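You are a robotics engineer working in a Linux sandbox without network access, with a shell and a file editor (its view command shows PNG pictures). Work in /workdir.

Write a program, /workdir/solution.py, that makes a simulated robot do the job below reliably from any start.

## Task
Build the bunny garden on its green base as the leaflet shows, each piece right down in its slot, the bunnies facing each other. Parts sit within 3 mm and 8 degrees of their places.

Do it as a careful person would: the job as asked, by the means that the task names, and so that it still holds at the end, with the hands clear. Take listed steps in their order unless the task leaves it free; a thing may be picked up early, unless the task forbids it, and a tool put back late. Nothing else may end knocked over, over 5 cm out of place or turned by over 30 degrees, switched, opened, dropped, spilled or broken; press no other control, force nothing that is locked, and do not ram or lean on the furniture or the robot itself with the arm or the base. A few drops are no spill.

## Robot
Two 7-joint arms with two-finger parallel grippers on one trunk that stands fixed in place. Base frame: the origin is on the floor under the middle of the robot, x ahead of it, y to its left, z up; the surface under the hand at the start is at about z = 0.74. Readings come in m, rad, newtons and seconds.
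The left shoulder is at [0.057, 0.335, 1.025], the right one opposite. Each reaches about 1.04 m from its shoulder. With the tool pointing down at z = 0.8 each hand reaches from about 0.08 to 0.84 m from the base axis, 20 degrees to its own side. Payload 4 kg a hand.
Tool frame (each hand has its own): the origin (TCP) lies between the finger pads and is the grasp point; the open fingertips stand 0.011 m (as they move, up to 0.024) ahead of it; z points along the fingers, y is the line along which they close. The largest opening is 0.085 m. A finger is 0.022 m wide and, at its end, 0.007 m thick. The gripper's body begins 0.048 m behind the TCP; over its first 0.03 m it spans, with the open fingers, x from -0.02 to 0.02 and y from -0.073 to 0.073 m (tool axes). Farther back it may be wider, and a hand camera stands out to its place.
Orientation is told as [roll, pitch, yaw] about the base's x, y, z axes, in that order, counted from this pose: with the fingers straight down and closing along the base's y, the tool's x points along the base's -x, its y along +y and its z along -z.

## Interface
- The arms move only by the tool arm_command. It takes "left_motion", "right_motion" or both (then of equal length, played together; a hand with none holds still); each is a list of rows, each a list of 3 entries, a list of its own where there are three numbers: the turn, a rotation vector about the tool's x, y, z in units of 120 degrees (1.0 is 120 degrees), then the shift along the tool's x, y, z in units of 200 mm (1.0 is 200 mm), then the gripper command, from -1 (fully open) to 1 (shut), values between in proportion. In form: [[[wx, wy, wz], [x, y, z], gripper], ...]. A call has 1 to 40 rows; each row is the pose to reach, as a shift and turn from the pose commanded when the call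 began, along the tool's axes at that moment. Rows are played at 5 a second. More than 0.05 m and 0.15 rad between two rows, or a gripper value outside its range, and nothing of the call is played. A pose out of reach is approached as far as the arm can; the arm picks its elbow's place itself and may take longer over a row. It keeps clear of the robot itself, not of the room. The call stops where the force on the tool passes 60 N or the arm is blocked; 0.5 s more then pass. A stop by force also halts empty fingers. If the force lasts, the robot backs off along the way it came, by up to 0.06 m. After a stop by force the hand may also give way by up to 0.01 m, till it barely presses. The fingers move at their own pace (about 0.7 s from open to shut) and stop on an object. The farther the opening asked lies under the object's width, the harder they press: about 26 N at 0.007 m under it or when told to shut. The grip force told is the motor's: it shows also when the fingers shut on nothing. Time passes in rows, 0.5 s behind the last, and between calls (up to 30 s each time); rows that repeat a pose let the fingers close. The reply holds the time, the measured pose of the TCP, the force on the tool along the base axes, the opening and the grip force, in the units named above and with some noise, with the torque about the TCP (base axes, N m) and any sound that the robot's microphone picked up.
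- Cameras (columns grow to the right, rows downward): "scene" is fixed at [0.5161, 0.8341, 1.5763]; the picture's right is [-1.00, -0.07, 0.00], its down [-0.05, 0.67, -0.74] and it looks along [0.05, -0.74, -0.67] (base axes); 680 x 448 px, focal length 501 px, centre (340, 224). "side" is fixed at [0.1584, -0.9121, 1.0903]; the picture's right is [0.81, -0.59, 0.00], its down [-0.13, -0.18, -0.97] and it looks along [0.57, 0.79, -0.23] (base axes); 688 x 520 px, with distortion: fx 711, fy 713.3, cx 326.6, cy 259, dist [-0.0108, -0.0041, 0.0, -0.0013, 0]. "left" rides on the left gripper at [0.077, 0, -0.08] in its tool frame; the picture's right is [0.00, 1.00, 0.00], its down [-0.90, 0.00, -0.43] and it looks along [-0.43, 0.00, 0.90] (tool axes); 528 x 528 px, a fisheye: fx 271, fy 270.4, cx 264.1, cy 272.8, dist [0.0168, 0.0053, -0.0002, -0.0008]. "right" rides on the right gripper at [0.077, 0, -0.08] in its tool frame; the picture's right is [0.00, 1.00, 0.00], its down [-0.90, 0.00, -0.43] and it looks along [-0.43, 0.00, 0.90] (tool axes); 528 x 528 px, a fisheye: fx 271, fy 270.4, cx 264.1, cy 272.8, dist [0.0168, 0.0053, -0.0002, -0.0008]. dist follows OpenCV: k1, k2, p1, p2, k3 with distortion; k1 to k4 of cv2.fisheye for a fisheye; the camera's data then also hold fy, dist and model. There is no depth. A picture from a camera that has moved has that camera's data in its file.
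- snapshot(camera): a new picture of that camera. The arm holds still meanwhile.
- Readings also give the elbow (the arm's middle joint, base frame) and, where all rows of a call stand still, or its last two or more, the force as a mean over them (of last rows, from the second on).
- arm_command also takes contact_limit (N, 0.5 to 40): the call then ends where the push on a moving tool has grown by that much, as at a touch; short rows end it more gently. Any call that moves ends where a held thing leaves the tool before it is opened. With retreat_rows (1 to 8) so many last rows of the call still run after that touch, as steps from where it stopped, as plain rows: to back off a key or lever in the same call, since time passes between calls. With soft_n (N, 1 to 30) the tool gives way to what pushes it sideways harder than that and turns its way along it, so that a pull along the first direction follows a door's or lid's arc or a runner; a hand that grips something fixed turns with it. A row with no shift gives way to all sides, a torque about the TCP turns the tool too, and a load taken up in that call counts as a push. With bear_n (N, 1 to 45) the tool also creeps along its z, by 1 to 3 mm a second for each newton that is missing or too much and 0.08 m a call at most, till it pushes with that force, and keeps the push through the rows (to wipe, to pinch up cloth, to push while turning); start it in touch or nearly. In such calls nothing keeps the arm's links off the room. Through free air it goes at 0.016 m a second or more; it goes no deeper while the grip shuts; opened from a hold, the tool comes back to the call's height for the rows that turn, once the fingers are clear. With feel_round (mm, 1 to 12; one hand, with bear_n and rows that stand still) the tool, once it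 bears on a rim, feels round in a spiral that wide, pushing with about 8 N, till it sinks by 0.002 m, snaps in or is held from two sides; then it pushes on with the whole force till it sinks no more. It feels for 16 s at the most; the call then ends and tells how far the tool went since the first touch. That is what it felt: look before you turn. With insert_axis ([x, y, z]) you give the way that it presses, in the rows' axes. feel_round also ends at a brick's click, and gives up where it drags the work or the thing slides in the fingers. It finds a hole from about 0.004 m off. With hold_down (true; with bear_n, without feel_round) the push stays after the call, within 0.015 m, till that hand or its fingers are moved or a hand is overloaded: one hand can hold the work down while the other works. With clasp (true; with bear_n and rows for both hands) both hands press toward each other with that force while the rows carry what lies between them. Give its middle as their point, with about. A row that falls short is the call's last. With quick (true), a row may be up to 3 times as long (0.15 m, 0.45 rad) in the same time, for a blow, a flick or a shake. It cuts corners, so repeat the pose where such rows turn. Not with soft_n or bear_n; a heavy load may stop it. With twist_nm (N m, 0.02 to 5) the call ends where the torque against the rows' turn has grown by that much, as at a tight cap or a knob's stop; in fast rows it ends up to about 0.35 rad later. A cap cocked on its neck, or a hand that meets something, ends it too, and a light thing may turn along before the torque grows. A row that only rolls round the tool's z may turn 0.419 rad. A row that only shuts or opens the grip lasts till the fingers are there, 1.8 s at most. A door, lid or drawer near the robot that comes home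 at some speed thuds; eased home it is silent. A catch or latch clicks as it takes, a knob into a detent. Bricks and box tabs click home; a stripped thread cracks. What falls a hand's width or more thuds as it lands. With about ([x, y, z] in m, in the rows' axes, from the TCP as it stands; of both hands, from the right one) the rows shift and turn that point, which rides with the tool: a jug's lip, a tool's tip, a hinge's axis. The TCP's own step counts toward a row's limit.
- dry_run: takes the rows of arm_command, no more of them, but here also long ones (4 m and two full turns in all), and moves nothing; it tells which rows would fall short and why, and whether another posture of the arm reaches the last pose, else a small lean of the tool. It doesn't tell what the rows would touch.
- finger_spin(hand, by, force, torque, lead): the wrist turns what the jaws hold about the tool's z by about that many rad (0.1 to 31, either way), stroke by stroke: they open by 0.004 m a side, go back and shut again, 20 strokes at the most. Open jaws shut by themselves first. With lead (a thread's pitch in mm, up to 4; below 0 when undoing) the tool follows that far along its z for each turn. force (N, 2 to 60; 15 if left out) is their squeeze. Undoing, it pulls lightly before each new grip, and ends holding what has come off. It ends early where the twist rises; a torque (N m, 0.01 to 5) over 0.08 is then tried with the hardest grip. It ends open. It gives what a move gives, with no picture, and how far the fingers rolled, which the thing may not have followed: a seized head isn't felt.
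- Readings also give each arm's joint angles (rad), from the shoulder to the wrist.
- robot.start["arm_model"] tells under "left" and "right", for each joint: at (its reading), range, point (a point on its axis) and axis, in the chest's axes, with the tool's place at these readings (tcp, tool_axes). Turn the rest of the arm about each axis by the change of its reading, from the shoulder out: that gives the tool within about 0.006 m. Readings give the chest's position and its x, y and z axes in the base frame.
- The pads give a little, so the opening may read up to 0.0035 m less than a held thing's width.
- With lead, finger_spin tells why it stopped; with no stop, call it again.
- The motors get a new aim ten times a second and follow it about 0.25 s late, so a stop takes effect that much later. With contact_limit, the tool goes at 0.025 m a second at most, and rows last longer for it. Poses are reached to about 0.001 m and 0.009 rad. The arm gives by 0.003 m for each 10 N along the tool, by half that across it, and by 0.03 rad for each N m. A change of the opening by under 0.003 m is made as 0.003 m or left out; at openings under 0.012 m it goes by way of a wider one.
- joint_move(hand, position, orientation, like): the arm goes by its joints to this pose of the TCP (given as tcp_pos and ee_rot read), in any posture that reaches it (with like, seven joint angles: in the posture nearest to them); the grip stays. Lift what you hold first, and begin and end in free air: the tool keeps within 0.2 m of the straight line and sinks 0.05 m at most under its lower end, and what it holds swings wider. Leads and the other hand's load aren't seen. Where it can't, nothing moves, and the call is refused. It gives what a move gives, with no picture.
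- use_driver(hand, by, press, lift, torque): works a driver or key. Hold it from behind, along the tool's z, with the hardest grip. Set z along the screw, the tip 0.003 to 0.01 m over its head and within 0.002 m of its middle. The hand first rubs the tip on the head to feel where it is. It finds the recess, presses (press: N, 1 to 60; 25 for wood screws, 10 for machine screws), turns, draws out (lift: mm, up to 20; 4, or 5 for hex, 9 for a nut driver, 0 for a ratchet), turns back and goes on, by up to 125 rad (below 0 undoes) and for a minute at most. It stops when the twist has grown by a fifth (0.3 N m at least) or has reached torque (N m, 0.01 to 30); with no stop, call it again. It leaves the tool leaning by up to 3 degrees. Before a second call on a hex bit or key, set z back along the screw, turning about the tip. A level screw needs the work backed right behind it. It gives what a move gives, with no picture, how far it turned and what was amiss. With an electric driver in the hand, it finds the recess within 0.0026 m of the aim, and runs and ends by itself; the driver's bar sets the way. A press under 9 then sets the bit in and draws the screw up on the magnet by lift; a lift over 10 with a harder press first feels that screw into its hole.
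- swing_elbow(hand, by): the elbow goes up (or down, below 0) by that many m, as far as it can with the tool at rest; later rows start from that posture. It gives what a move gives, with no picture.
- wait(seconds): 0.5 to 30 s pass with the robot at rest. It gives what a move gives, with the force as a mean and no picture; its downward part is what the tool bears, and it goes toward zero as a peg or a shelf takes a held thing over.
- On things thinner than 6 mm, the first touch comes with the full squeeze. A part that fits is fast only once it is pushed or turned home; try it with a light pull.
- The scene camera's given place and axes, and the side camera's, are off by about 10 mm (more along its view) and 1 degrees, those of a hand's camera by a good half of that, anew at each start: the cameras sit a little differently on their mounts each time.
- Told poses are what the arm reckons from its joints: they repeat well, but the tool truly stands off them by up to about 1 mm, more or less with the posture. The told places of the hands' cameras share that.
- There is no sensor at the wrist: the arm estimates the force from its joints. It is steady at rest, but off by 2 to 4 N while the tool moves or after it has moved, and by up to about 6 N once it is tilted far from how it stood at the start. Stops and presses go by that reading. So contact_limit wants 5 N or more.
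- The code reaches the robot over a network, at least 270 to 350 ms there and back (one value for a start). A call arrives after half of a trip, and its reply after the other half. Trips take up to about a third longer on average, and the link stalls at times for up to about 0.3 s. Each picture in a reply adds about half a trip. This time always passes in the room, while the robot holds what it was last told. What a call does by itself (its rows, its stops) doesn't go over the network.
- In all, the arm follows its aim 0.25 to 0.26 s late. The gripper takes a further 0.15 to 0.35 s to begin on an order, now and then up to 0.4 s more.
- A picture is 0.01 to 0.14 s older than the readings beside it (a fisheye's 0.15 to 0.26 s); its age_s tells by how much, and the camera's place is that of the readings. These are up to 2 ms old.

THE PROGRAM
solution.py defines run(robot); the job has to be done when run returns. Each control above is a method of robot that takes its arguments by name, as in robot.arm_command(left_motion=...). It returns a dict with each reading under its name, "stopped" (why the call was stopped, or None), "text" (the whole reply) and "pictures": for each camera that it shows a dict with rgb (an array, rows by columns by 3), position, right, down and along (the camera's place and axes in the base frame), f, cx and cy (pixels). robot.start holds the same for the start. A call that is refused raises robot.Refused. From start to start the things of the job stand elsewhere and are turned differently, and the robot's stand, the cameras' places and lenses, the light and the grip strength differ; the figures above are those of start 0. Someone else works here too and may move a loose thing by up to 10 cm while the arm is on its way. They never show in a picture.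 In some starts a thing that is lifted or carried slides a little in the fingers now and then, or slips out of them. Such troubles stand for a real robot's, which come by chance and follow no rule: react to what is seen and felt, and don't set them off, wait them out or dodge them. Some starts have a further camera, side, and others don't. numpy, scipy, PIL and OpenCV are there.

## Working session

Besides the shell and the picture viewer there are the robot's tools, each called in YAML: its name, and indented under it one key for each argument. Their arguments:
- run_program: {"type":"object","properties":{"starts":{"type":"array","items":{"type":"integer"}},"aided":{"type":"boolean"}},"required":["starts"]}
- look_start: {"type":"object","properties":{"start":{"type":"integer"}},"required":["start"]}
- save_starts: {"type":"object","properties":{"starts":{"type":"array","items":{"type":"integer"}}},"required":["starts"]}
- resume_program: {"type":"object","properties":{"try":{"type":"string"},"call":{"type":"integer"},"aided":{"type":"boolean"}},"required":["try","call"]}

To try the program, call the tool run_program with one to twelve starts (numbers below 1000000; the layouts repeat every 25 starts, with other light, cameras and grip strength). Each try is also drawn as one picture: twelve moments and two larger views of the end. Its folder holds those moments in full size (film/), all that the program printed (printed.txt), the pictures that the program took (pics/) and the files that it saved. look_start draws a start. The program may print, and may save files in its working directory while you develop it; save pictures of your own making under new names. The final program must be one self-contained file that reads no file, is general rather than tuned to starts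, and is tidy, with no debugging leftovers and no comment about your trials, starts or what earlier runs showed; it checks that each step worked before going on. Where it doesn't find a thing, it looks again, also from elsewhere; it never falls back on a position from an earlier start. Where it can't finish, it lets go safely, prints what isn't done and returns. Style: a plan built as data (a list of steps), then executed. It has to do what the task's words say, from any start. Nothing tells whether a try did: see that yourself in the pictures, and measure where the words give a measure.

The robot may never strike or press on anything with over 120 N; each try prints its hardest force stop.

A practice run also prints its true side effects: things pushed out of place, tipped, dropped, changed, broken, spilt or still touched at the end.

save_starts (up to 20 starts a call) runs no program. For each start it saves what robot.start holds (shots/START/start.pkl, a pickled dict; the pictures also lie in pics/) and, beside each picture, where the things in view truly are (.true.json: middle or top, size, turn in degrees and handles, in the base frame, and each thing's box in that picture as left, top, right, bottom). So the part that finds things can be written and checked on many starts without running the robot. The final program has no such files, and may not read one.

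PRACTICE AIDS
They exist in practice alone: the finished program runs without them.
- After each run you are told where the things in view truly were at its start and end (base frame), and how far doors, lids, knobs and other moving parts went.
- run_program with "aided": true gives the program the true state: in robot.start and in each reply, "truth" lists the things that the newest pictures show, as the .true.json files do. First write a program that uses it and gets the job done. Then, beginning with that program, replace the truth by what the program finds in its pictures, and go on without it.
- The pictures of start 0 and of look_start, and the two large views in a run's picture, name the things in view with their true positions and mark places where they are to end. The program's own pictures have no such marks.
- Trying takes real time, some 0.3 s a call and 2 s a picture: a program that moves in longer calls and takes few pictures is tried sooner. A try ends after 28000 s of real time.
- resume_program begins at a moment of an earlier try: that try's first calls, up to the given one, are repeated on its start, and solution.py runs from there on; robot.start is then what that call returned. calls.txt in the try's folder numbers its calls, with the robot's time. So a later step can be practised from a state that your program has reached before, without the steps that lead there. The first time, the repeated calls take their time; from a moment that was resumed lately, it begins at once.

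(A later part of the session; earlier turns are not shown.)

```bash
cd /workdir && cat src/5_planner.py
```

```text
# ---------------------------------------------------------------- reach

SIDES, OTHER_SIDE = {'right': -1, 'left': 1}, {'right': 'left', 'left': 'right'}
SHOULDER = np.array([0.06, 0.33, 1.0248])
UPPER_ARM, FOREARM, HAND_LENGTH, REACH = 0.4208, 0.3143, 0.3095, 0.729
TRAVEL_Z, CARRY_CLEARANCE = TABLE_Z + 0.14, 0.025


def shoulder_of(side):
    return SHOULDER * (1, SIDES[side], 1)


def wrist_of(tool):
    return tool[..., :3, 3] - HAND_LENGTH * tool[..., :3, 2]


def reach_of(side, tool):
    return np.linalg.norm(wrist_of(tool) - shoulder_of(side), axis=-1)


def forearm_of(side, wrist):
    """The way the forearm points, with the elbow high and a little outward."""
    line = wrist - shoulder_of(side)
    length = np.clip(np.linalg.norm(line, axis=-1, keepdims=True), 0.15, REACH)
    along = (UPPER_ARM ** 2 - FOREARM ** 2 + length ** 2) / (2 * length)
    way = unit(line)
    up = unit(Z - way * way[..., 2:])
    elbow = along * way + np.sqrt(UPPER_ARM ** 2 - along ** 2) * (0.94 * up + 0.34 * SIDES[side] * np.cross(up, way))
    return unit(line - elbow)


def wrist_angles(side, tool):
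    """The wrist's bend and its roll, which is 0 with the camera on the outer side."""
    forearm = forearm_of(side, wrist_of(tool))
    x, y, z = (dot(forearm, tool[..., :3, k]) for k in range(3))
    return np.arccos(np.clip(z, -1, 1)), np.arctan2(-y, x)


def strain(side, tool):
    """The cost of holding the tool at a pose; endless where the arm can't."""
    reach, (bend, roll) = reach_of(side, tool), wrist_angles(side, tool)
    fine = (reach < REACH) & (reach > 0.33) & (bend > 0.45) & (bend < 1.95) & (np.abs(roll) < 2.55) & (tool[..., 2, 2] < -0.2)
    cost = 1.5 * ramp(reach, 0.69, REACH) ** 2 + 1.5 * ramp(np.abs(roll), 1.5, 2.55) ** 2 + 1.5 * ramp(bend, 0.9, 0.45) ** 2
    return np.where(fine, cost + ramp(bend, 1.7, 1.95), np.inf)


def within_reach(side, tool, reach=REACH):
    """The pose, leaned about the TCP as far as the arm needs."""
    for _ in range(3):
        excess = reach_of(side, tool) - reach
        if excess > 0:
            axis = np.cross(unit(wrist_of(tool) - shoulder_of(side)), tool[:3, 2])
            tool = turned(tool, -axis * excess / HAND_LENGTH / (axis @ axis), tool[:3, 3])
    return tool


def leaning_tool(position, heading, lean, roll=0.0):
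    """A tool that points down, leaned toward a heading; with no roll the camera is on that side."""
    return pose(position, spin(Z * heading) @ spin(-Y * lean) @ np.diag([1.0, -1, -1]) @ spin(Z * roll))


def sampled(path, step, angle):
    """Poses along a path (a function of 0 to 1) that lie no farther apart than this."""
    count = 1
    while True:
        poses = [path(share) for share in np.linspace(0, 1, count + 1)]
        excess = max(max(np.array(apart(a, b)) / (step, angle)) for a, b in zip(poses, poses[1:]))
        if excess <= 1 or count > 150:
            return poses[1:]
        count = int(np.ceil(count * min(excess, 8)))


def lowest_point(tool, load):
    """The height of the lowest point of the hand and of its load, a thing in the tool frame."""
    corners = hand_shape(20).corners
    return carry(tool, corners if load is None else np.vstack([corners, carry(load.pose, load.shape.corners)]))[:, 2].min()


def raised(side, tool, load=None):
    """The pose straight above at which the hand passes over everything."""
    for _ in range(3):
        tool = within_reach(side, shifted(tool, max(TRAVEL_Z - lowest_point(tool, load), 0) * Z))
    return tool


def crossing(side, start, end, load):
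    """A path between two raised poses that keeps the wrist's roll within its range."""
    rolls = [wrist_angles(side, tool)[1] for tool in (start, end)]

    def path(share):
        wrist = wrist_of(start) + share * (wrist_of(end) - wrist_of(start))
        z = unit(start[:3, 2] + share * (end[:3, 2] - start[:3, 2]))
        y = unit(np.cross(z, forearm_of(side, wrist)))
        tool = pose(wrist + HAND_LENGTH * z, np.c_[np.cross(y, z), y, z] @ spin(Z * np.interp(share, (0, 1), rolls)))
        return raised(side, tool, load)

    return path


def cells_of(points):
    return tuple(np.clip(np.round((points[:, :2] - GRID[0, 0]) / CELL), 0, np.array(GRID.shape[:2]) - 1).astype(int).T)


def low_way(side, start, end, load, things, extra):
    """Poses from over the start to over the end at which a hand and its load pass just clear of the things."""
    points = np.vstack([carry(thing.pose, thing.shape.cloud) for thing in things])
    relief = np.full(GRID.shape[:2], TABLE_Z)
    np.maximum.at(relief, cells_of(points), points[:, 2])
    relief = ndimage.maximum_filter(relief, 11) + CARRY_CLEARANCE
    body = np.vstack([hand_shape(50).wires, hand_shape(6).wires, carry(load.pose, load.shape.wires)])
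    first = raised(side, start, load)
    way = [first, *sampled(crossing(side, first, raised(side, end, load), load), 0.018, 0.12)]
    spare = np.array([(points[:, 2] - relief[cells_of(points)]).min() for points in (carry(tool, body) for tool in way)])
    spare = ndimage.minimum_filter1d(np.maximum(spare, 0), 3) - extra
    spare[0] = min(spare[0], first[2, 3] - start[2, 3])
    steps = np.arange(len(way))
    spare = (spare + 0.02 * np.abs(steps - steps[:, None])).min(1)
    return [within_reach(side, shifted(tool, -height * Z)) for tool, height in zip(way, spare)]


# ---------------------------------------------------------------- grasps

@dataclass(eq=False)
class Grasp:
    tool: np.ndarray
    width: float
    cost: float


def spots(*entries):
    """Grip spots (along, height, cost) and their mirror images."""
    return [(side * along, height, cost) for along, height, cost in entries for side in ((1, -1) if along else (1,))]


# Closing axis, width, spots, and how far the fingertips go past a spot; None sets the pads' lowest corner on it.
WALL_GRIPS = [(Y, 6, spots((0, 55, 0), (0, 63, 0.4), (15, 48, 0.1), (22, 40, 0.2), (28, 42, 0.6), (30, 30, 0.6)), (11,))]
TREE_GRIPS = [(Y, 6, spots((0, 96, 0), (19, 78, 0.1), (25, 76, 0.3), (24, 60, 0.3), (31, 70, 0.8)), (11,))]
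BUNNY_GRIPS = [(Y, 28, spots((0, 4, 0), (0, 3, 0.2)), (None,)),
               (X, 44, spots((0, 4, 0.4), (4, 4, 0.5), (7, 4, 1)), (None,))]
GRIPS = {
    'door': WALL_GRIPS, 'window': WALL_GRIPS, 'green tree': TREE_GRIPS, 'pink tree': TREE_GRIPS,
    'black bunny': BUNNY_GRIPS, 'beige bunny': BUNNY_GRIPS,
    'fence': [(Y, 6, spots((0, 40, 0), (21, 40, 0.2), (38, 38, 0.5), (0, 47, 0.5), (21, 47, 0.7), (46, 44, 1), (51, 40, 1.3)), (9,))],
    'roof': [(X, 12, spots((0, 1.5, 0), (14, 1.5, 0.4)), (None,)), (Y, 66, spots((0, 3, 2)), (8,))],
    'carrot': [(Y, 18, spots((0, 29, 0), (3.5, 30, 0.8)), (11, 7, 5))],
    'egg': [(Y, 25.8, spots((0, 27, 0), (3.5, 28, 0.8)), (10, 7))],
}
# Closing axis, width, spot (along, height) and cost of the grips by the edges of a flat piece that lies on its face.
WALL_EDGES = [(X, 64, (0, height), 0.04 * abs(height - 12)) for height in range(0, 53, 4)] + [(Z, 80, (0, 40), 5)]
WALL_EDGES += [(unit(np.array([28 * side, 0, 32])), 80.3, (side * 0.5, 26.3), 5) for side in (-1, 1)]
CROWN_EDGES = [(X, 69, (0, height), 2) for height in (62, 68, 74, 80)]
EDGES = {
    'door': WALL_EDGES, 'window': WALL_EDGES,
    'green tree': [(X, 40, (0, 4), 0), (X, 24, (0, 32), 3), *CROWN_EDGES],
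    'pink tree': [(X, 30, (0, 4), 0), (X, 24, (0, 32), 3), *CROWN_EDGES],
    'fence': [(Z, 58, (along, 29), 1.2 - 0.028 * abs(along)) for along in np.arange(-42, 43, 10.5)],
}
# Closing axis, width, spots and cost of the grips by which a piece that lies awkwardly is taken from any side.
BUNNY_SPARES = [(X, 44, [(0, y, 6) for y in (0, -5, 5)], 0), (Y, 28, [(x, 0, 6) for x in (0, -12, 12)], 0),
                (Y, 23, [(1, 0, 20)], 2), (Z, 41, [(-13, 0, 20.5)], 3), (Z, 52, [(-2, 0, 26)], 4), (X, 37, [(-0.7, 0, 27)], 7),
                (Z, 12, [(x, y, 6) for x in (-19.5, 19.5) for y in (-7, 0, 7)], 3)]
SPARES = {
    'black bunny': BUNNY_SPARES, 'beige bunny': BUNNY_SPARES,
    'carrot': [(Z, 58.5, [(0, 0, 29.2)], 2), (Y, 10, [(0, 0, 4)], 3)], 'egg': [(Z, 45.7, [(0, 0, 22.8)], 2)],
    'roof': [(Y, 66, [(0, 0, 6), (-25, 0, -20), (25, 0, -20)], 1)],
}
# Width and middle of the strips between the base's front edge and its two pockets.
WEBS = [(15, (68, -77.5)), (40, (-50, -65))]
PAD, PRESS_GAP, OPEN, SHUT = 11 * MM, 40 * MM, 85 * MM, 0.0


def pinches(tip, ahead, axis, width, cost):
    """The two grasps that bring the fingertips to a point and close along an axis."""
    position = tip - fingertip(width * MM) * ahead
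    return [Grasp(pose(position, np.c_[np.cross(y, ahead), y, ahead]), width * MM, cost) for y in (axis, -axis)]


@lru_cache(maxsize=None)
def grasps_of(kind):
    """The grasps of a piece: tool poses in its frame that leave room for the piece itself."""
    grasps = []
    for axis, width, places, depths in GRIPS[kind]:
        hand = hand_shape(round(width + 3))
        for lean, (along, height, cost), depth in product(np.arange(-120, 121, 7.5) * DEG, places, depths):
            ahead = spin(axis * lean) @ -Z
            tip = (along * np.cross(axis, Z) + height * Z) * MM
            if depth is None:
                tip += PAD * (np.abs(np.sin(lean)) * Z + ahead * (1, 1, 0))
            else:
                tip, cost = tip + depth * MM * ahead, cost + 0.12 * (depths[0] - depth)
            grasps += [grasp for grasp in pinches(tip, ahead, axis, width, cost + lean ** 2 * (3 if kind in BUNNIES else 0.8))
                       if hand.nearest(carry(inverse(grasp.tool), SHAPES[kind].cloud), 2 * MM) > MM]
    return grasps


@lru_cache(maxsize=None)
def spare_grasps_of(kind):
    """The grasps that only serve to get a piece out of an awkward place."""
    grasps = []
    for (axis, width, (along, height), cost), lean in product(EDGES.get(kind, ()), np.arange(-24, 25, 8) * DEG):
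        tip = np.array([along, 2.4, height]) * MM - PAD * abs(np.sin(lean)) * Y
        grasps += pinches(tip, spin(axis * lean) @ Y, axis, width, 1 + cost + 20 * lean ** 2)
    for axis, width, places, cost in SPARES.get(kind, ()):
        for spot, turn, depth, aside in product(places, np.arange(0, 360, 15) * DEG, (14, 9, 4), (0, -7, 7)):
            ahead = spin(axis * turn) @ np.roll(axis, 1)
            pair = pinches((spot + depth * ahead + aside * np.cross(axis, ahead)) * MM, ahead, axis, width,
                           cost + 0.015 * (14 - depth) ** 2 + 0.1 * abs(aside))
            points = carry(inverse(pair[0].tool), SHAPES[kind].cloud)
            grasps += pair if all(hand_shape(round(width + gap)).nearest(points, 2 * MM) > MM for gap in (3, 12)) else []
    return grasps


def presses():
    """Tool poses in a bunny's frame at which the fingertips bear on the ledges at both ends of its plinth."""
    poses = []
    for lean, along in product(np.arange(-45, 46, 7.5) * DEG, (0, -3, 3)):
        ahead, across = spin(X * lean) @ -Z, spin(X * lean) @ Y
        tip = np.array([-0.5, along, 12]) * MM + np.sign(lean) * PAD * across * (1, 0.6, 1)
        poses += pinches(tip, ahead, X, PRESS_GAP / MM, 2 * lean ** 2 + 0.1 * abs(along))
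    return poses


def by_edges(kind, grasp):
    return kind in FLAT and grasp.width > 10 * MM


def leanings(place, most):
    """Poses, with their costs, to which a flat piece may be leaned in the play of its slot."""
    return [(place @ pose((0, 0, 0), spin(X * lean * DEG)), 0.4 * abs(lean) + 0.08 * lean ** 2)
            for lean in range(-most, most + 1, 2)]


def seat_goals(kind, place):
    return leanings(place, 4 if kind in FLAT and kind != 'pink tree' else 0)


def fingers_rise(tool, width, things):
    """How much higher a tool has to stay so that its fingertips don't touch down."""
    tips = carry(tool, hand_shape(round(width / MM)).corners[:32])
    return max((support_height(tips, things) - tips[:, 2]).max() + 0.8 * MM, 0)


def symmetries(kind):
    """Turns about its upright axis after which a piece looks the same."""
    count = 24 if kind in ROUND else 1 if kind in BUNNIES else 2
    return np.array([flat_pose(0, 0, 0, 2 * np.pi * k / count) for k in range(count)])


AMPLE, LEAST = 10 * MM, 1.5 * MM
FIELD_CORNER, FIELD_SIZE = np.array([-70, 0, -215]), np.array([185, 95, 252])


@lru_cache(maxsize=None)
def hand_field(gap_mm):
    """The distance from the hand in tenths of a millimetre, on a millimetre grid over one half of it."""
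    field = np.full(FIELD_SIZE, 100, np.int8)
    for solid in hand_shape(gap_mm).solids:
        low, high = (np.clip((solid.middle + sign * (solid.half + AMPLE)) / MM - FIELD_CORNER, 1 - Y, FIELD_SIZE - 1)
                     for sign in (-1, 1))
        box = tuple(slice(int(a), int(b)) for a, b in zip(low, high))
        x, y, z = (np.float32(cells + corner) for cells, corner in zip(np.ogrid[box], FIELD_CORNER))
        distance = reduce(np.maximum, (a * x + b * y + c * z + d / MM for a, b, c, d in solid.planes))
        field[box] = np.minimum(field[box], np.clip(10 * distance, -100, 100))
    return field


class Obstacles:
    """Tells how much room a hand has among the things; a board may be nearer, the leaflet not so near."""

    def __init__(self, things):
        self.fixtures = [thing for thing in things if thing.kind in FIXTURES]
        self.clouds = [(thing.middle, thing.shape.radius, 3 if thing.kind in FIXTURES else 1,
                        carry(thing.pose, thing.shape.wires if thing.kind in FIXTURES else thing.shape.cloud))
                       for thing in things if thing.kind != 'leaflet']

    def room(self, tools, gap):
        hand, field = hand_shape(round(gap / MM)), hand_field(round(gap / MM))
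        turns, places = tools[:, :3, :3], tools[:, None, :3, 3]
        wires = (hand.wires @ turns.swapaxes(1, 2) + places).reshape(-1, 3)
        room = min(AMPLE, 3 * (wires[:, 2].min() - TABLE_Z))
        for thing in self.fixtures:
            scale = 0.5 if thing.kind == 'leaflet' else 3
            near = wires if thing.kind == 'leaflet' else wires[wires[:, 2] < TABLE_Z + BASE_HEIGHT + AMPLE]
            if room > 0 and len(near):
                room = scale * thing.shape.nearest(carry(inverse(thing.pose), near), room / scale)
        low = wires[wires[:, 2] < max(TRAVEL_Z, wires[:, 2].min() + MM)]
        for middle, radius, scale, points in self.clouds:
            if room > 0 and dot(low - middle, low - middle).min() < (radius + 2 * AMPLE) ** 2:
                local = ((points - places) @ turns).reshape(-1, 3) / MM
                local[:, 1] = np.abs(local[:, 1])
                cells = np.ravel_multi_index((local - FIELD_CORNER + 0.5).astype(int).T, FIELD_SIZE, mode='clip')
                room = min(room, scale * 0.1 * MM * field.take(cells).min())
        return room

    def cost(self, tools, gap):
        room = self.room(np.array(tools), gap)
        return 5 * (1 - room / AMPLE) ** 3 if room > LEAST else np.inf


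@dataclass(eq=False)
class Contact:
    """Where a hand takes or leaves a piece, and the way by which its open fingers come or go."""
    place: np.ndarray
    tool: np.ndarray
< truncated lines 307-433 >
...limit, enough):
    """The side, grasp and contact of least cost under a limit, if any; the search ends at one that is cheap enough."""
    best = None
    for estimate, side, grasp, row in ranked(ends, grasps):
        if estimate >= limit or limit < enough:
            break
        contact = ends.best(side, grasp, row, limit - grasp.cost)
        if contact:
            best, limit = (side, grasp, contact), grasp.cost + contact.cost - 0.2
    return best


def in_the_way(piece, things):
    """The fewest neighbours that have to go before the fingers can get at a piece."""
    def within_grasp(removed):
        ends = Ends(piece.kind, [(piece.pose, 0)], [thing for thing in things if thing not in (piece, *removed)], False)
        return cheapest(ends, grasps_of(piece.kind) + spare_grasps_of(piece.kind), EASY, EASY)

    removed = [thing for thing in things if thing.kind not in FIXTURES and 0 < np.linalg.norm(thing.middle - piece.middle) < 0.13]
    if not within_grasp(removed):
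        return []
    for thing in sorted(removed, key=lambda thing: -thing.shape.radius):
        fewer = [other for other in removed if other is not thing]
        removed = fewer if within_grasp(fewer) else removed
    return removed


def plan_press(place, things, tools):
    """The side and the tool pose for pressing a bunny down, if any; tools are the present poses of the arms on offer."""
    obstacles, options = Obstacles(things), []
    for side, press in product(tools, presses()):
        tool = place @ press.tool
        cost = press.cost + strain(side, tool) + apart(tool, tools[side])[1]
        if cost < np.inf:
            outside = within_reach(side, shifted(tool, 1.3 * STAND_OFF * Z))
            way = [*np.linspace(tool, outside, 8), *np.linspace(outside, raised(side, outside), 8)]
            options.append((cost + obstacles.cost(way, press.width + 8 * MM), side, tool))
    cost, side, tool = min(options, key=lambda option: option[0], default=(np.inf, None, None))
    return (side, tool) if cost < np.inf else None


def hands_apart(first, second):
    """The room between two hands on one piece, while either comes or goes with open fingers."""
    if np.linalg.norm(carry(first.tool, -0.13 * Z) - carry(second.tool, -0.13 * Z)) < 0.1:
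        return 0
    hands = [hand_shape(round((grasp.width + 2 * HANDOVER_MARGIN) / MM)) for grasp in (first, second)]
    steps = [pose(back * Z) @ inverse(first.tool) @ second.tool @ pose(-out * Z) for back, out in ((0, 0), (0.02, 0), (0, 0.02))]
    return min(min(hands[0].nearest(carry(step, hands[1].wires), AMPLE), hands[1].nearest(carry(inverse(step), hands[0].wires), AMPLE))
               for step in steps)


class Relay:
    """Plans how one hand passes a piece to the other in the air, so that it can go to one of the goals."""

    def __init__(self, kind, goals, things, spots):
        self.kind, self.things, self.drops, self.known = kind, things, Ends(kind, goals, things, True), {}
        self.takers = {side: ranked(self.drops, grasps_of(kind), [side]) for side in SIDES}
        self.places = np.array([pose(np.r_[spot[:2], TRAVEL_Z + 0.07] - turn @ SHAPES[kind].middle, turn)
                                for spot in spots for turn in Rotation.random(1500, random_state=0).as_matrix()])

    def drop_cost(self, side, grasp, row):
        if (side, grasp) not in self.known:
            drop = self.drops.best(side, grasp, row, HOPELESS)
            self.known[side, grasp] = grasp.cost + drop.cost if drop else np.inf
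        return self.known[side, grasp]

    def effort(self, side, grasp):
        tools = self.places @ grasp.tool
        return strain(side, tools) + 4 * (1 + tools[:, 2, 2]) ** 2

    def meeting(self, giver, held, limit=HOPELESS):
        """The cost, the piece's pose and the other hand's grasp of the best handover from this grasp, if there is any."""
        best, giving = None, self.effort(giver, held)
        for estimate, taker, grasp, row in self.takers[OTHER_SIDE[giver]]:
            if estimate >= limit or best and limit < EASY:
                break
            cost = self.drop_cost(taker, grasp, row) if held.tool[:3, 2] @ grasp.tool[:3, 2] < 0.8 else np.inf
            room = hands_apart(held, grasp) / AMPLE if cost < limit else 0
            costs = cost + 10 * (1 - room) + giving + self.effort(taker, grasp) if room > 0.4 else []
            for index in [index for index in np.argsort(costs)[:40] if costs[index] < limit]:
                first, second = skeleton(giver, self.places[index] @ held.tool), skeleton(taker, self.places[index] @ grasp.tool)
                gap = cKDTree(first[:-2]).query(second[:-2])[0].min()
                total = costs[index] + 6 * ramp(gap, 0.3, 0.2) + 10 * ramp(SIDES[giver] * (second - first)[-5, 1], -0.25, 0)
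                if gap > 0.2 and total < limit:
                    best, limit = (total, self.places[index], grasp), total - 0.2
        return best

    def pick(self, piece):
        """A cheap way to get the piece into a hand from which the other can take it, if there is any."""
        picks, best, limit = Ends(self.kind, [(piece.pose, 0)], self.things, False), None, HOPELESS
        for estimate, side, grasp, row in ranked(picks, grasps_of(self.kind) + spare_grasps_of(self.kind)):
            if estimate >= limit - EASY:
                break
            contact = picks.best(side, grasp, row, limit - grasp.cost)
            meeting = contact and self.meeting(side, grasp, limit - grasp.cost - contact.cost)
            if meeting:
                best, limit = Transfer(side, piece, grasp, contact), grasp.cost + contact.cost + meeting[0] - 1
        return best


def free_spots(things, area, count):
    """Points on the table or the tray with room all round, within easy reach."""
    points, inside = np.insert(GRID[area > 0.06][::7], 2, TABLE_Z, axis=1), area[area > 0.06][::7]
    points[:, 2] = support_height(points, things)
    taken = np.vstack([carry(thing.pose, thing.shape.cloud) for thing in things if thing.kind != 'tray'])
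    room = cKDTree(taken[:, :2]).query(points[:, :2])[0]
    for step in circle(0, 0, 0.035, 8):
        room[support_height(points + np.r_[step, 0], things) != points[:, 2]] = 0
    costs = np.hypot(points[:, 0] - 0.6, 0.5 * (np.abs(points[:, 1]) - 0.15))
    costs += 4 * np.maximum(0.08 - room, 0) + np.maximum(0.14 - inside, 0)
    chosen = []
    for point in points[room > 0.04][np.argsort(costs[room > 0.04])]:
        if len(chosen) < count and all(np.linalg.norm(point - other) > 0.09 for other in chosen):
            chosen.append(point)
    return chosen


def settled(kind, rotation):
    """The nearest rotation at which a piece rests on a level top."""
    shape = SHAPES[kind]
    faces = ConvexHull(shape.corners - shape.cloud.mean(0)).equations
    face = faces[np.argmax(faces[:, 3] - (faces[:, :3] @ rotation[2] > -0.8))]
    return spin(turn_between(rotation @ face[:3], -Z)) @ rotation


def resting_places(kind, things, area, rotation=None):
    """Poses at which a piece can be set down meanwhile: upright, or lying much as with this rotation."""
    if kind in FLAT and rotation is None:
        slots = [rack.pose @ slot for rack in things if rack.kind == 'rack'
                 for owner, slot in RACK_SLOTS if owner in (kind, 'fence')]
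        return [slot for slot in slots if all(apart(slot, thing.pose)[0] > 0.02 for thing in things if thing.kind in FLAT)]
    yaws = [0] if kind in ROUND and rotation is None else np.arange(0, 360, 30) * DEG
    rotation = np.eye(3) if rotation is None or rotation[2, 2] == 1 else settled(kind, rotation)
    low = (SHAPES[kind].corners @ rotation[2]).min()
    return [pose(spot - low * Z, spin(Z * yaw) @ rotation) for spot in free_spots(things, area, 4) for yaw in yaws]


def by_way_of(kind, rests, goals, things):
    """The rests as goals, each with the cost of going on from there."""
    if not rests or not goals:
        return []
    grasps, drops, costed = grasps_of(kind), Ends(kind, goals, things, True), []
    later = {side: drops.estimates(side, grasps) for side in SIDES}

    @lru_cache(maxsize=None)
    def onward(side, index):
        drop = drops.best(side, grasps[index], later[side][index], HOPELESS - DETOUR)
        return grasps[index].cost + drop.cost if drop else np.inf

    for rest in rests:
        picks, best = Ends(kind, [(rest, 0)], things, False), np.inf
        limit = min([HOPELESS - DETOUR] + [cost + 2 for _, cost in costed])
        options = [(grasps[index].cost + row.min() + later[side][index].min(), side, index, row)
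                   for side in SIDES for index, row in enumerate(picks.estimates(side, grasps))]
        for estimate, side, index, row in sorted(options, key=lambda option: option[0]):
            if estimate >= limit:
                break
            room = limit - estimate + row.min()
            if picks.floor(grasps[index], row, room) < room:
                pick = picks.best(side, grasps[index], row, limit - onward(side, index))
                if pick:
                    best = pick.cost + onward(side, index)
                    limit = best - 1
        costed += [(rest, DETOUR + best)] if best < np.inf else []
    return costed


# ---------------------------------------------------------------- where the base should lie

def hardship(place, seats, order, fixtures, limit):
    """For each seat in turn, by how much it is hard to fill with the base at a pose; ends where their sum is past a limit."""
    excess = np.zeros(len(seats))
    built = [Thing(kind, place @ seat) for kind, seat in seats]
    for index in order:
        kind, things = built[index].kind, [Thing('base', place), *fixtures, *built[:index]]
        best = cheapest(Ends(kind, seat_goals(kind, built[index].pose), things, True), grasps_of(kind), 2 * EASY, EASY - 2)
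        excess[index] = max((best[1].cost + best[2].cost if best else 2 * EASY) - EASY + 1.5, 0)
        if excess.sum() >= limit:
            break
    return excess


def plan_haul(base, goal, things):
    """The cheapest way to pinch the base and slide it to a pose, if nothing is in its way."""
    others = [thing for thing in things if thing is not base]
    around = np.vstack([carry(thing.pose, thing.shape.cloud) for thing in others if not over_base(thing.middle, [base])])
    obstacles, best = Obstacles(others), None
    least = min(base.shape.nearest(carry(inverse(base.pose), around), AMPLE), 8 * MM)
    for (width, middle), lean in product(WEBS, (0, -12 * DEG, 12 * DEG)):
        tip = np.r_[middle, 12] * MM + PAD * abs(np.sin(lean)) * Z
        for grasp, side in product(pinches(tip, spin(Y * lean) @ -Z, Y, width, 20 * lean ** 2), SIDES):
            path = np.array([blend(base.pose @ grasp.tool, goal @ grasp.tool, share) for share in np.linspace(0, 1, 6)])
            cost = strain(side, path).max()
            if cost + grasp.cost < (best.cost if best else EASY) and all(
                    base.shape.nearest(carry(grasp.tool @ inverse(tool), around), AMPLE) > least - MM for tool in path):
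                ways = [step for end in path[[0, -1]] for step in np.linspace(end, raised(side, end), 8)]
                cost += obstacles.cost([*path, *ways], grasp.width + 10 * MM)
                if cost + grasp.cost < (best.cost if best else EASY):
                    best = Transfer(side, base, grasp, Contact(base.pose, path[0], grasp.width + 10 * MM, Z, cost),
                                    Contact(goal, path[-1], grasp.width + 10 * MM, Z, 0))
    return best


def ease_base(base, origin, seats, open_seats, things):
    """A haul that brings all open seats within reach and keeps the base near its origin; None if it lies well enough."""
    fixtures = [thing for thing in things if thing.kind in FIXTURES[1:]]
    excess = hardship(base.pose, seats, open_seats, fixtures, np.inf)
    order, best, limit = sorted(open_seats, key=lambda index: -excess[index]), None, excess.sum() - 2
    log('hardship', np.round(excess, 1))  # DEV
    shifts = [(-0.04, 0), (-0.03, -0.025), (-0.03, 0.025), (-0.02, 0), (0, -0.03), (0, 0.03), (0, 0)]
    for turn, shift in product((0, -10, 10, -20, 20), shifts):
        goal = flat_pose(*origin[:2, 3] + shift, base.pose[2, 3], yaw_of(origin) + turn * DEG)
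        haul = plan_haul(base, goal, things) if limit > 0 else None
        total = hardship(goal, seats, order, fixtures, limit).sum() if haul else np.inf
        if total < limit:
            best, limit = haul, total - 0.6
    return best


# ---------------------------------------------------------------- a second view

CAMERA, BEST_SIGHT = np.array([0.077, 0, -0.08]), unit(np.array([-0.27, 0, 1]))


def skeleton(side, tool):
    """Points along an arm from its shoulder to its hand; the last five begin at the wrist."""
    wrist = wrist_of(tool)
    elbow = wrist - FOREARM * forearm_of(side, wrist)
    return np.vstack([np.linspace(shoulder_of(side), elbow, 8), np.linspace(elbow, wrist, 7), np.linspace(wrist, carry(tool, -0.1 * Z), 5)])


def viewpoint(side, start, worker, tools, held, gripper, things, reachable):
    """The pose from which a free hand best sees what the worker's own camera can't tell of the piece in its gripper."""
    own, options = unit(held.middle - carry(gripper.pose, CAMERA)), []
    headings = np.arange(-30, 151, 15) * DEG * -SIDES[side]
    for heading, distance, lean, roll in product(headings, (0.17, 0.22, 0.28), (15, 30, 45), range(-120, 181, 60)):
        position = held.middle - distance * np.array([np.cos(heading), np.sin(heading), 0])
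        view = raised(side, leaning_tool(position, heading, lean * DEG, roll * DEG))
        sight = held.middle - carry(view, CAMERA)
        aside = np.arccos(unit(sight) @ view[:3, :3] @ BEST_SIGHT)
        slant = (unit(sight) @ own) ** 2 if held.kind in ROUND + BUNNIES else -abs(unit(sight * (X + Y)) @ gripper.pose[:3, 1])
        options.append((0.5 * strain(side, view) + 8 * aside ** 2 + 12 * np.linalg.norm(sight) + 6 * slant
                        + 20 * (unit(sight)[2] + 0.55) ** 2, view))
    hand, obstacles, best, least = hand_shape(85), Obstacles(things), None, np.inf
    busy = cKDTree(np.vstack([skeleton(worker, tool) for tool in tools]))
    points = carry(held.pose, held.shape.cloud[::len(held.shape.cloud) // 60])
    for cost, view in sorted(options, key=lambda option: option[0]):
        if cost >= least:
            break
        cost += 8 * np.mean(cast(carry(view, CAMERA), points, [*things, gripper])[0] > 0)
        path = [crossing(side, start, view, None)(share) for share in (0.6, 0.8, 1)] if cost < least else []
        if path and all(busy.query(skeleton(side, step))[0].min() > 0.17
                        and all(hand.nearest(carry(inverse(tool) @ step, hand.wires), 0.04) > 0.03 for tool in tools) for step in path):
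            cost += obstacles.cost(path, 0.085)
            best, least = (view, cost - 0.2) if cost < least and reachable(view) else (best, least)
    return best
```

```bash
cd /workdir && sed -n 305,435p src/5_planner.py; echo -------; sed -n 292,312p src/7_job.py
```

```text
    place: np.ndarray
    tool: np.ndarray
    opening: float
    away: np.ndarray
    cost: float


STAND_OFF, HANDOVER_MARGIN = 35 * MM, 6 * MM
DETOUR, EASY, HOPELESS = 3.0, 7.0, 30.0
# The heights over its seat at which a piece enters a narrow place, and the pieces that it rides on.
GATES = dict.fromkeys(GRIPS, (SLOT_DEPTH,)) | {'roof': (8.5 * MM,), 'pink tree': (113 * MM, 57.5 * MM, SLOT_DEPTH)}
RIDES_ON = {'roof': ('door', 'window'), 'pink tree': ('green tree',)}
PICK_MARGINS, DROP_MARGINS = ((6 * MM, 0), (3.5 * MM, 0.7)), ((4.5 * MM, 0), (3 * MM, 0.3))


class Ends:
    """The ways in which the grasps of a piece can take it, or leave it, at some poses (pose, cost)."""

    def __init__(self, kind, options, things, leaving):
        self.kind, self.things, self.leaving, self.obstacles = kind, things, leaving, Obstacles(things)
        self.margins = DROP_MARGINS if leaving else PICK_MARGINS
        self.poses = np.array([place @ turn for place, _ in options for turn in symmetries(kind)])
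        self.costs = np.repeat([cost for _, cost in options], len(symmetries(kind)))
        self.tried = {}

    def estimates(self, side, grasps, moved=np.eye(4)):
        """Costs for each grasp and pose, as far as they can be told without a look at the obstacles."""
        tools = (moved @ self.poses)[None] @ np.array([grasp.tool for grasp in grasps])[:, None]
        costs = strain(side, tools) + self.costs + 6 * tools[..., 2, 1] ** 2 + 1.5 * ramp(-tools[..., 2, 0], 0.45, 0.75)
        if self.leaving:
            tools[..., 2, 3] += GATES[self.kind][0] + 6 * MM
            costs[reach_of(side, tools) > REACH] = np.inf
        return costs

    def at(self, grasp, index):
        """The tool's pose, lifted where the fingertips would touch down first, its cost, and that of the room there."""
        if (grasp, index) not in self.tried:
            tool = self.poses[index] @ grasp.tool
            rise = fingers_rise(tool, grasp.width, self.things)
            tool, most = shifted(tool, rise * Z), 8 * MM if self.leaving else 1.7 * MM
            tight = self.obstacles.cost([tool], min(grasp.width + 2 * self.margins[-1][0], OPEN)) if rise < most else np.inf
            self.tried[grasp, index] = tool, 0.8 * rise / most, tight
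        return self.tried[grasp, index]

    def contact(self, side, grasp, place, tool, cost):
        """The best opening and way in or out, counting the upright part of the way with the piece in the hand."""
        cost += self.obstacles.cost(np.linspace(tool, raised(side, tool, Thing(self.kind, inverse(grasp.tool))), 12), grasp.width) / 2
        best = Contact(place, tool, grasp.width, Z, np.inf)
        for (margin, extra), away in product(self.margins, (-tool[:3, 2], Z)):
            if cost + extra + 0.1 < best.cost:
                if self.kind in FLAT and not self.leaving and tilt_of(place) < 7 * DEG:
                    margin += abs(place[2, 1]) * (grasp.tool[2, 3] - 10 * MM)
                outside = within_reach(side, shifted(tool, STAND_OFF * away))
                tools = [*np.linspace(tool, outside, 6), *np.linspace(outside, raised(side, outside), 8)[1:]]
                opening = min(grasp.width + 2 * margin, OPEN)
                total = cost + extra + self.obstacles.cost(tools, opening)
                best = Contact(place, tool, opening, away, total) if total < best.cost else best
        return best

    def floor(self, grasp, estimates, limit):
        """A cost that no contact with this grasp stays under."""
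        for index in np.argsort(estimates):
            if estimates[index] >= limit - 0.2:
                break
            limit = min(limit, estimates[index] + sum(self.at(grasp, index)[1:]))
        return limit

    def best(self, side, grasp, estimates, limit):
        """The cheapest contact for a grasp under a limit of cost."""
        best = None
        for index in np.argsort(estimates):
            if estimates[index] >= limit:
                break
            tool, cost, tight = self.at(grasp, index)
            if estimates[index] + cost + tight < limit:
                contact = self.contact(side, grasp, self.poses[index], tool, estimates[index] + cost)
                if contact.cost < limit:
                    best, limit = contact, contact.cost - 0.2
        return best


@dataclass(eq=False)
class Transfer:
    side: str
    piece: Thing
    grasp: Grasp
    pick: Contact
    drop: Contact = None

    @property
    def cost(self):
        return self.grasp.cost + self.pick.cost + (self.drop.cost if self.drop else 0)


def plan_transfer(piece, grasps, goals, things, limit):
    """The cheapest way to move a piece to one of the goals (pose, cost) with one grasp, if there is any."""
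    if not goals:
        return None
    others = [thing for thing in things if thing is not piece]
    sources = leanings(piece.pose, 6 if piece.kind in FLAT and tilt_of(piece.pose) < 5 * DEG else 0)
    picks, drops = Ends(piece.kind, sources, others, False), Ends(piece.kind, goals, others, True)
    options = [(grasp.cost + first.min() + second.min(), side, grasp, first, second) for side in SIDES
               for grasp, first, second in zip(grasps, picks.estimates(side, grasps), drops.estimates(side, grasps))]
    best = None
    for estimate, side, grasp, first, second in sorted(options, key=lambda option: option[0]):
        if estimate >= limit:
            break
        floor = drops.floor(grasp, second, limit - grasp.cost - first.min())
        pick = picks.best(side, grasp, first, limit - grasp.cost - floor - 0.01)
        drop = pick and drops.best(side, grasp, second, limit - grasp.cost - pick.cost)
        if drop:
            best = Transfer(side, piece, grasp, pick, drop)
            limit = best.cost - 0.2
    return best


def plan_drop(side, grasp, kind, goals, things):
    """The cheapest way to leave a piece that a hand already holds."""
    drops = goals and Ends(kind, goals, things, True)
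    return drops.best(side, grasp, drops.estimates(side, [grasp])[0], HOPELESS) if drops else None


def ranked(ends, grasps, sides=SIDES):
    """Estimated cost, side, grasp and the estimates for each pose, the cheapest first."""
    options = [(grasp.cost + row.min(), side, grasp, row) for side in sides for grasp, row in zip(grasps, ends.estimates(side, grasps))]
    return sorted(options, key=lambda option: option[0])


def cheapest(ends, grasps, limit, enough):
    """The side, grasp and contact of least cost under a limit, if any; the search ends at one that is cheap enough."""
    best = None
-------
        giver.park()

    def place_base(self):
        """Slides the base a little if a seat is out of reach, and tells whether it lay well already."""
        base, scene = self.scene.one('base'), self.scene
        if self.base_origin is None:
            self.base_origin = base.pose
        elif np.all(np.array(apart(base.pose, self.base_approved)) < (8 * MM, 4 * DEG)):
            return True
        haul = ease_base(base, self.base_origin, scene.seats, [self.plan.index(step) for step in self.undone()], scene.things)
        self.base_approved = haul.drop.place if haul else base.pose
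        if haul:
            self.take_hold(haul)
            self.arm.line(self.arm.tool @ inverse(haul.pick.tool) @ haul.drop.tool, 0.004, contact_limit=2 * GUARD)
            scene.move_board(base, self.arm.tool @ inverse(haul.grasp.tool))
            self.arm.grip(haul.drop.opening)
            self.arm.rise()
            self.unsure = True
        return not haul

    def call_helper(self, tool, held):
```

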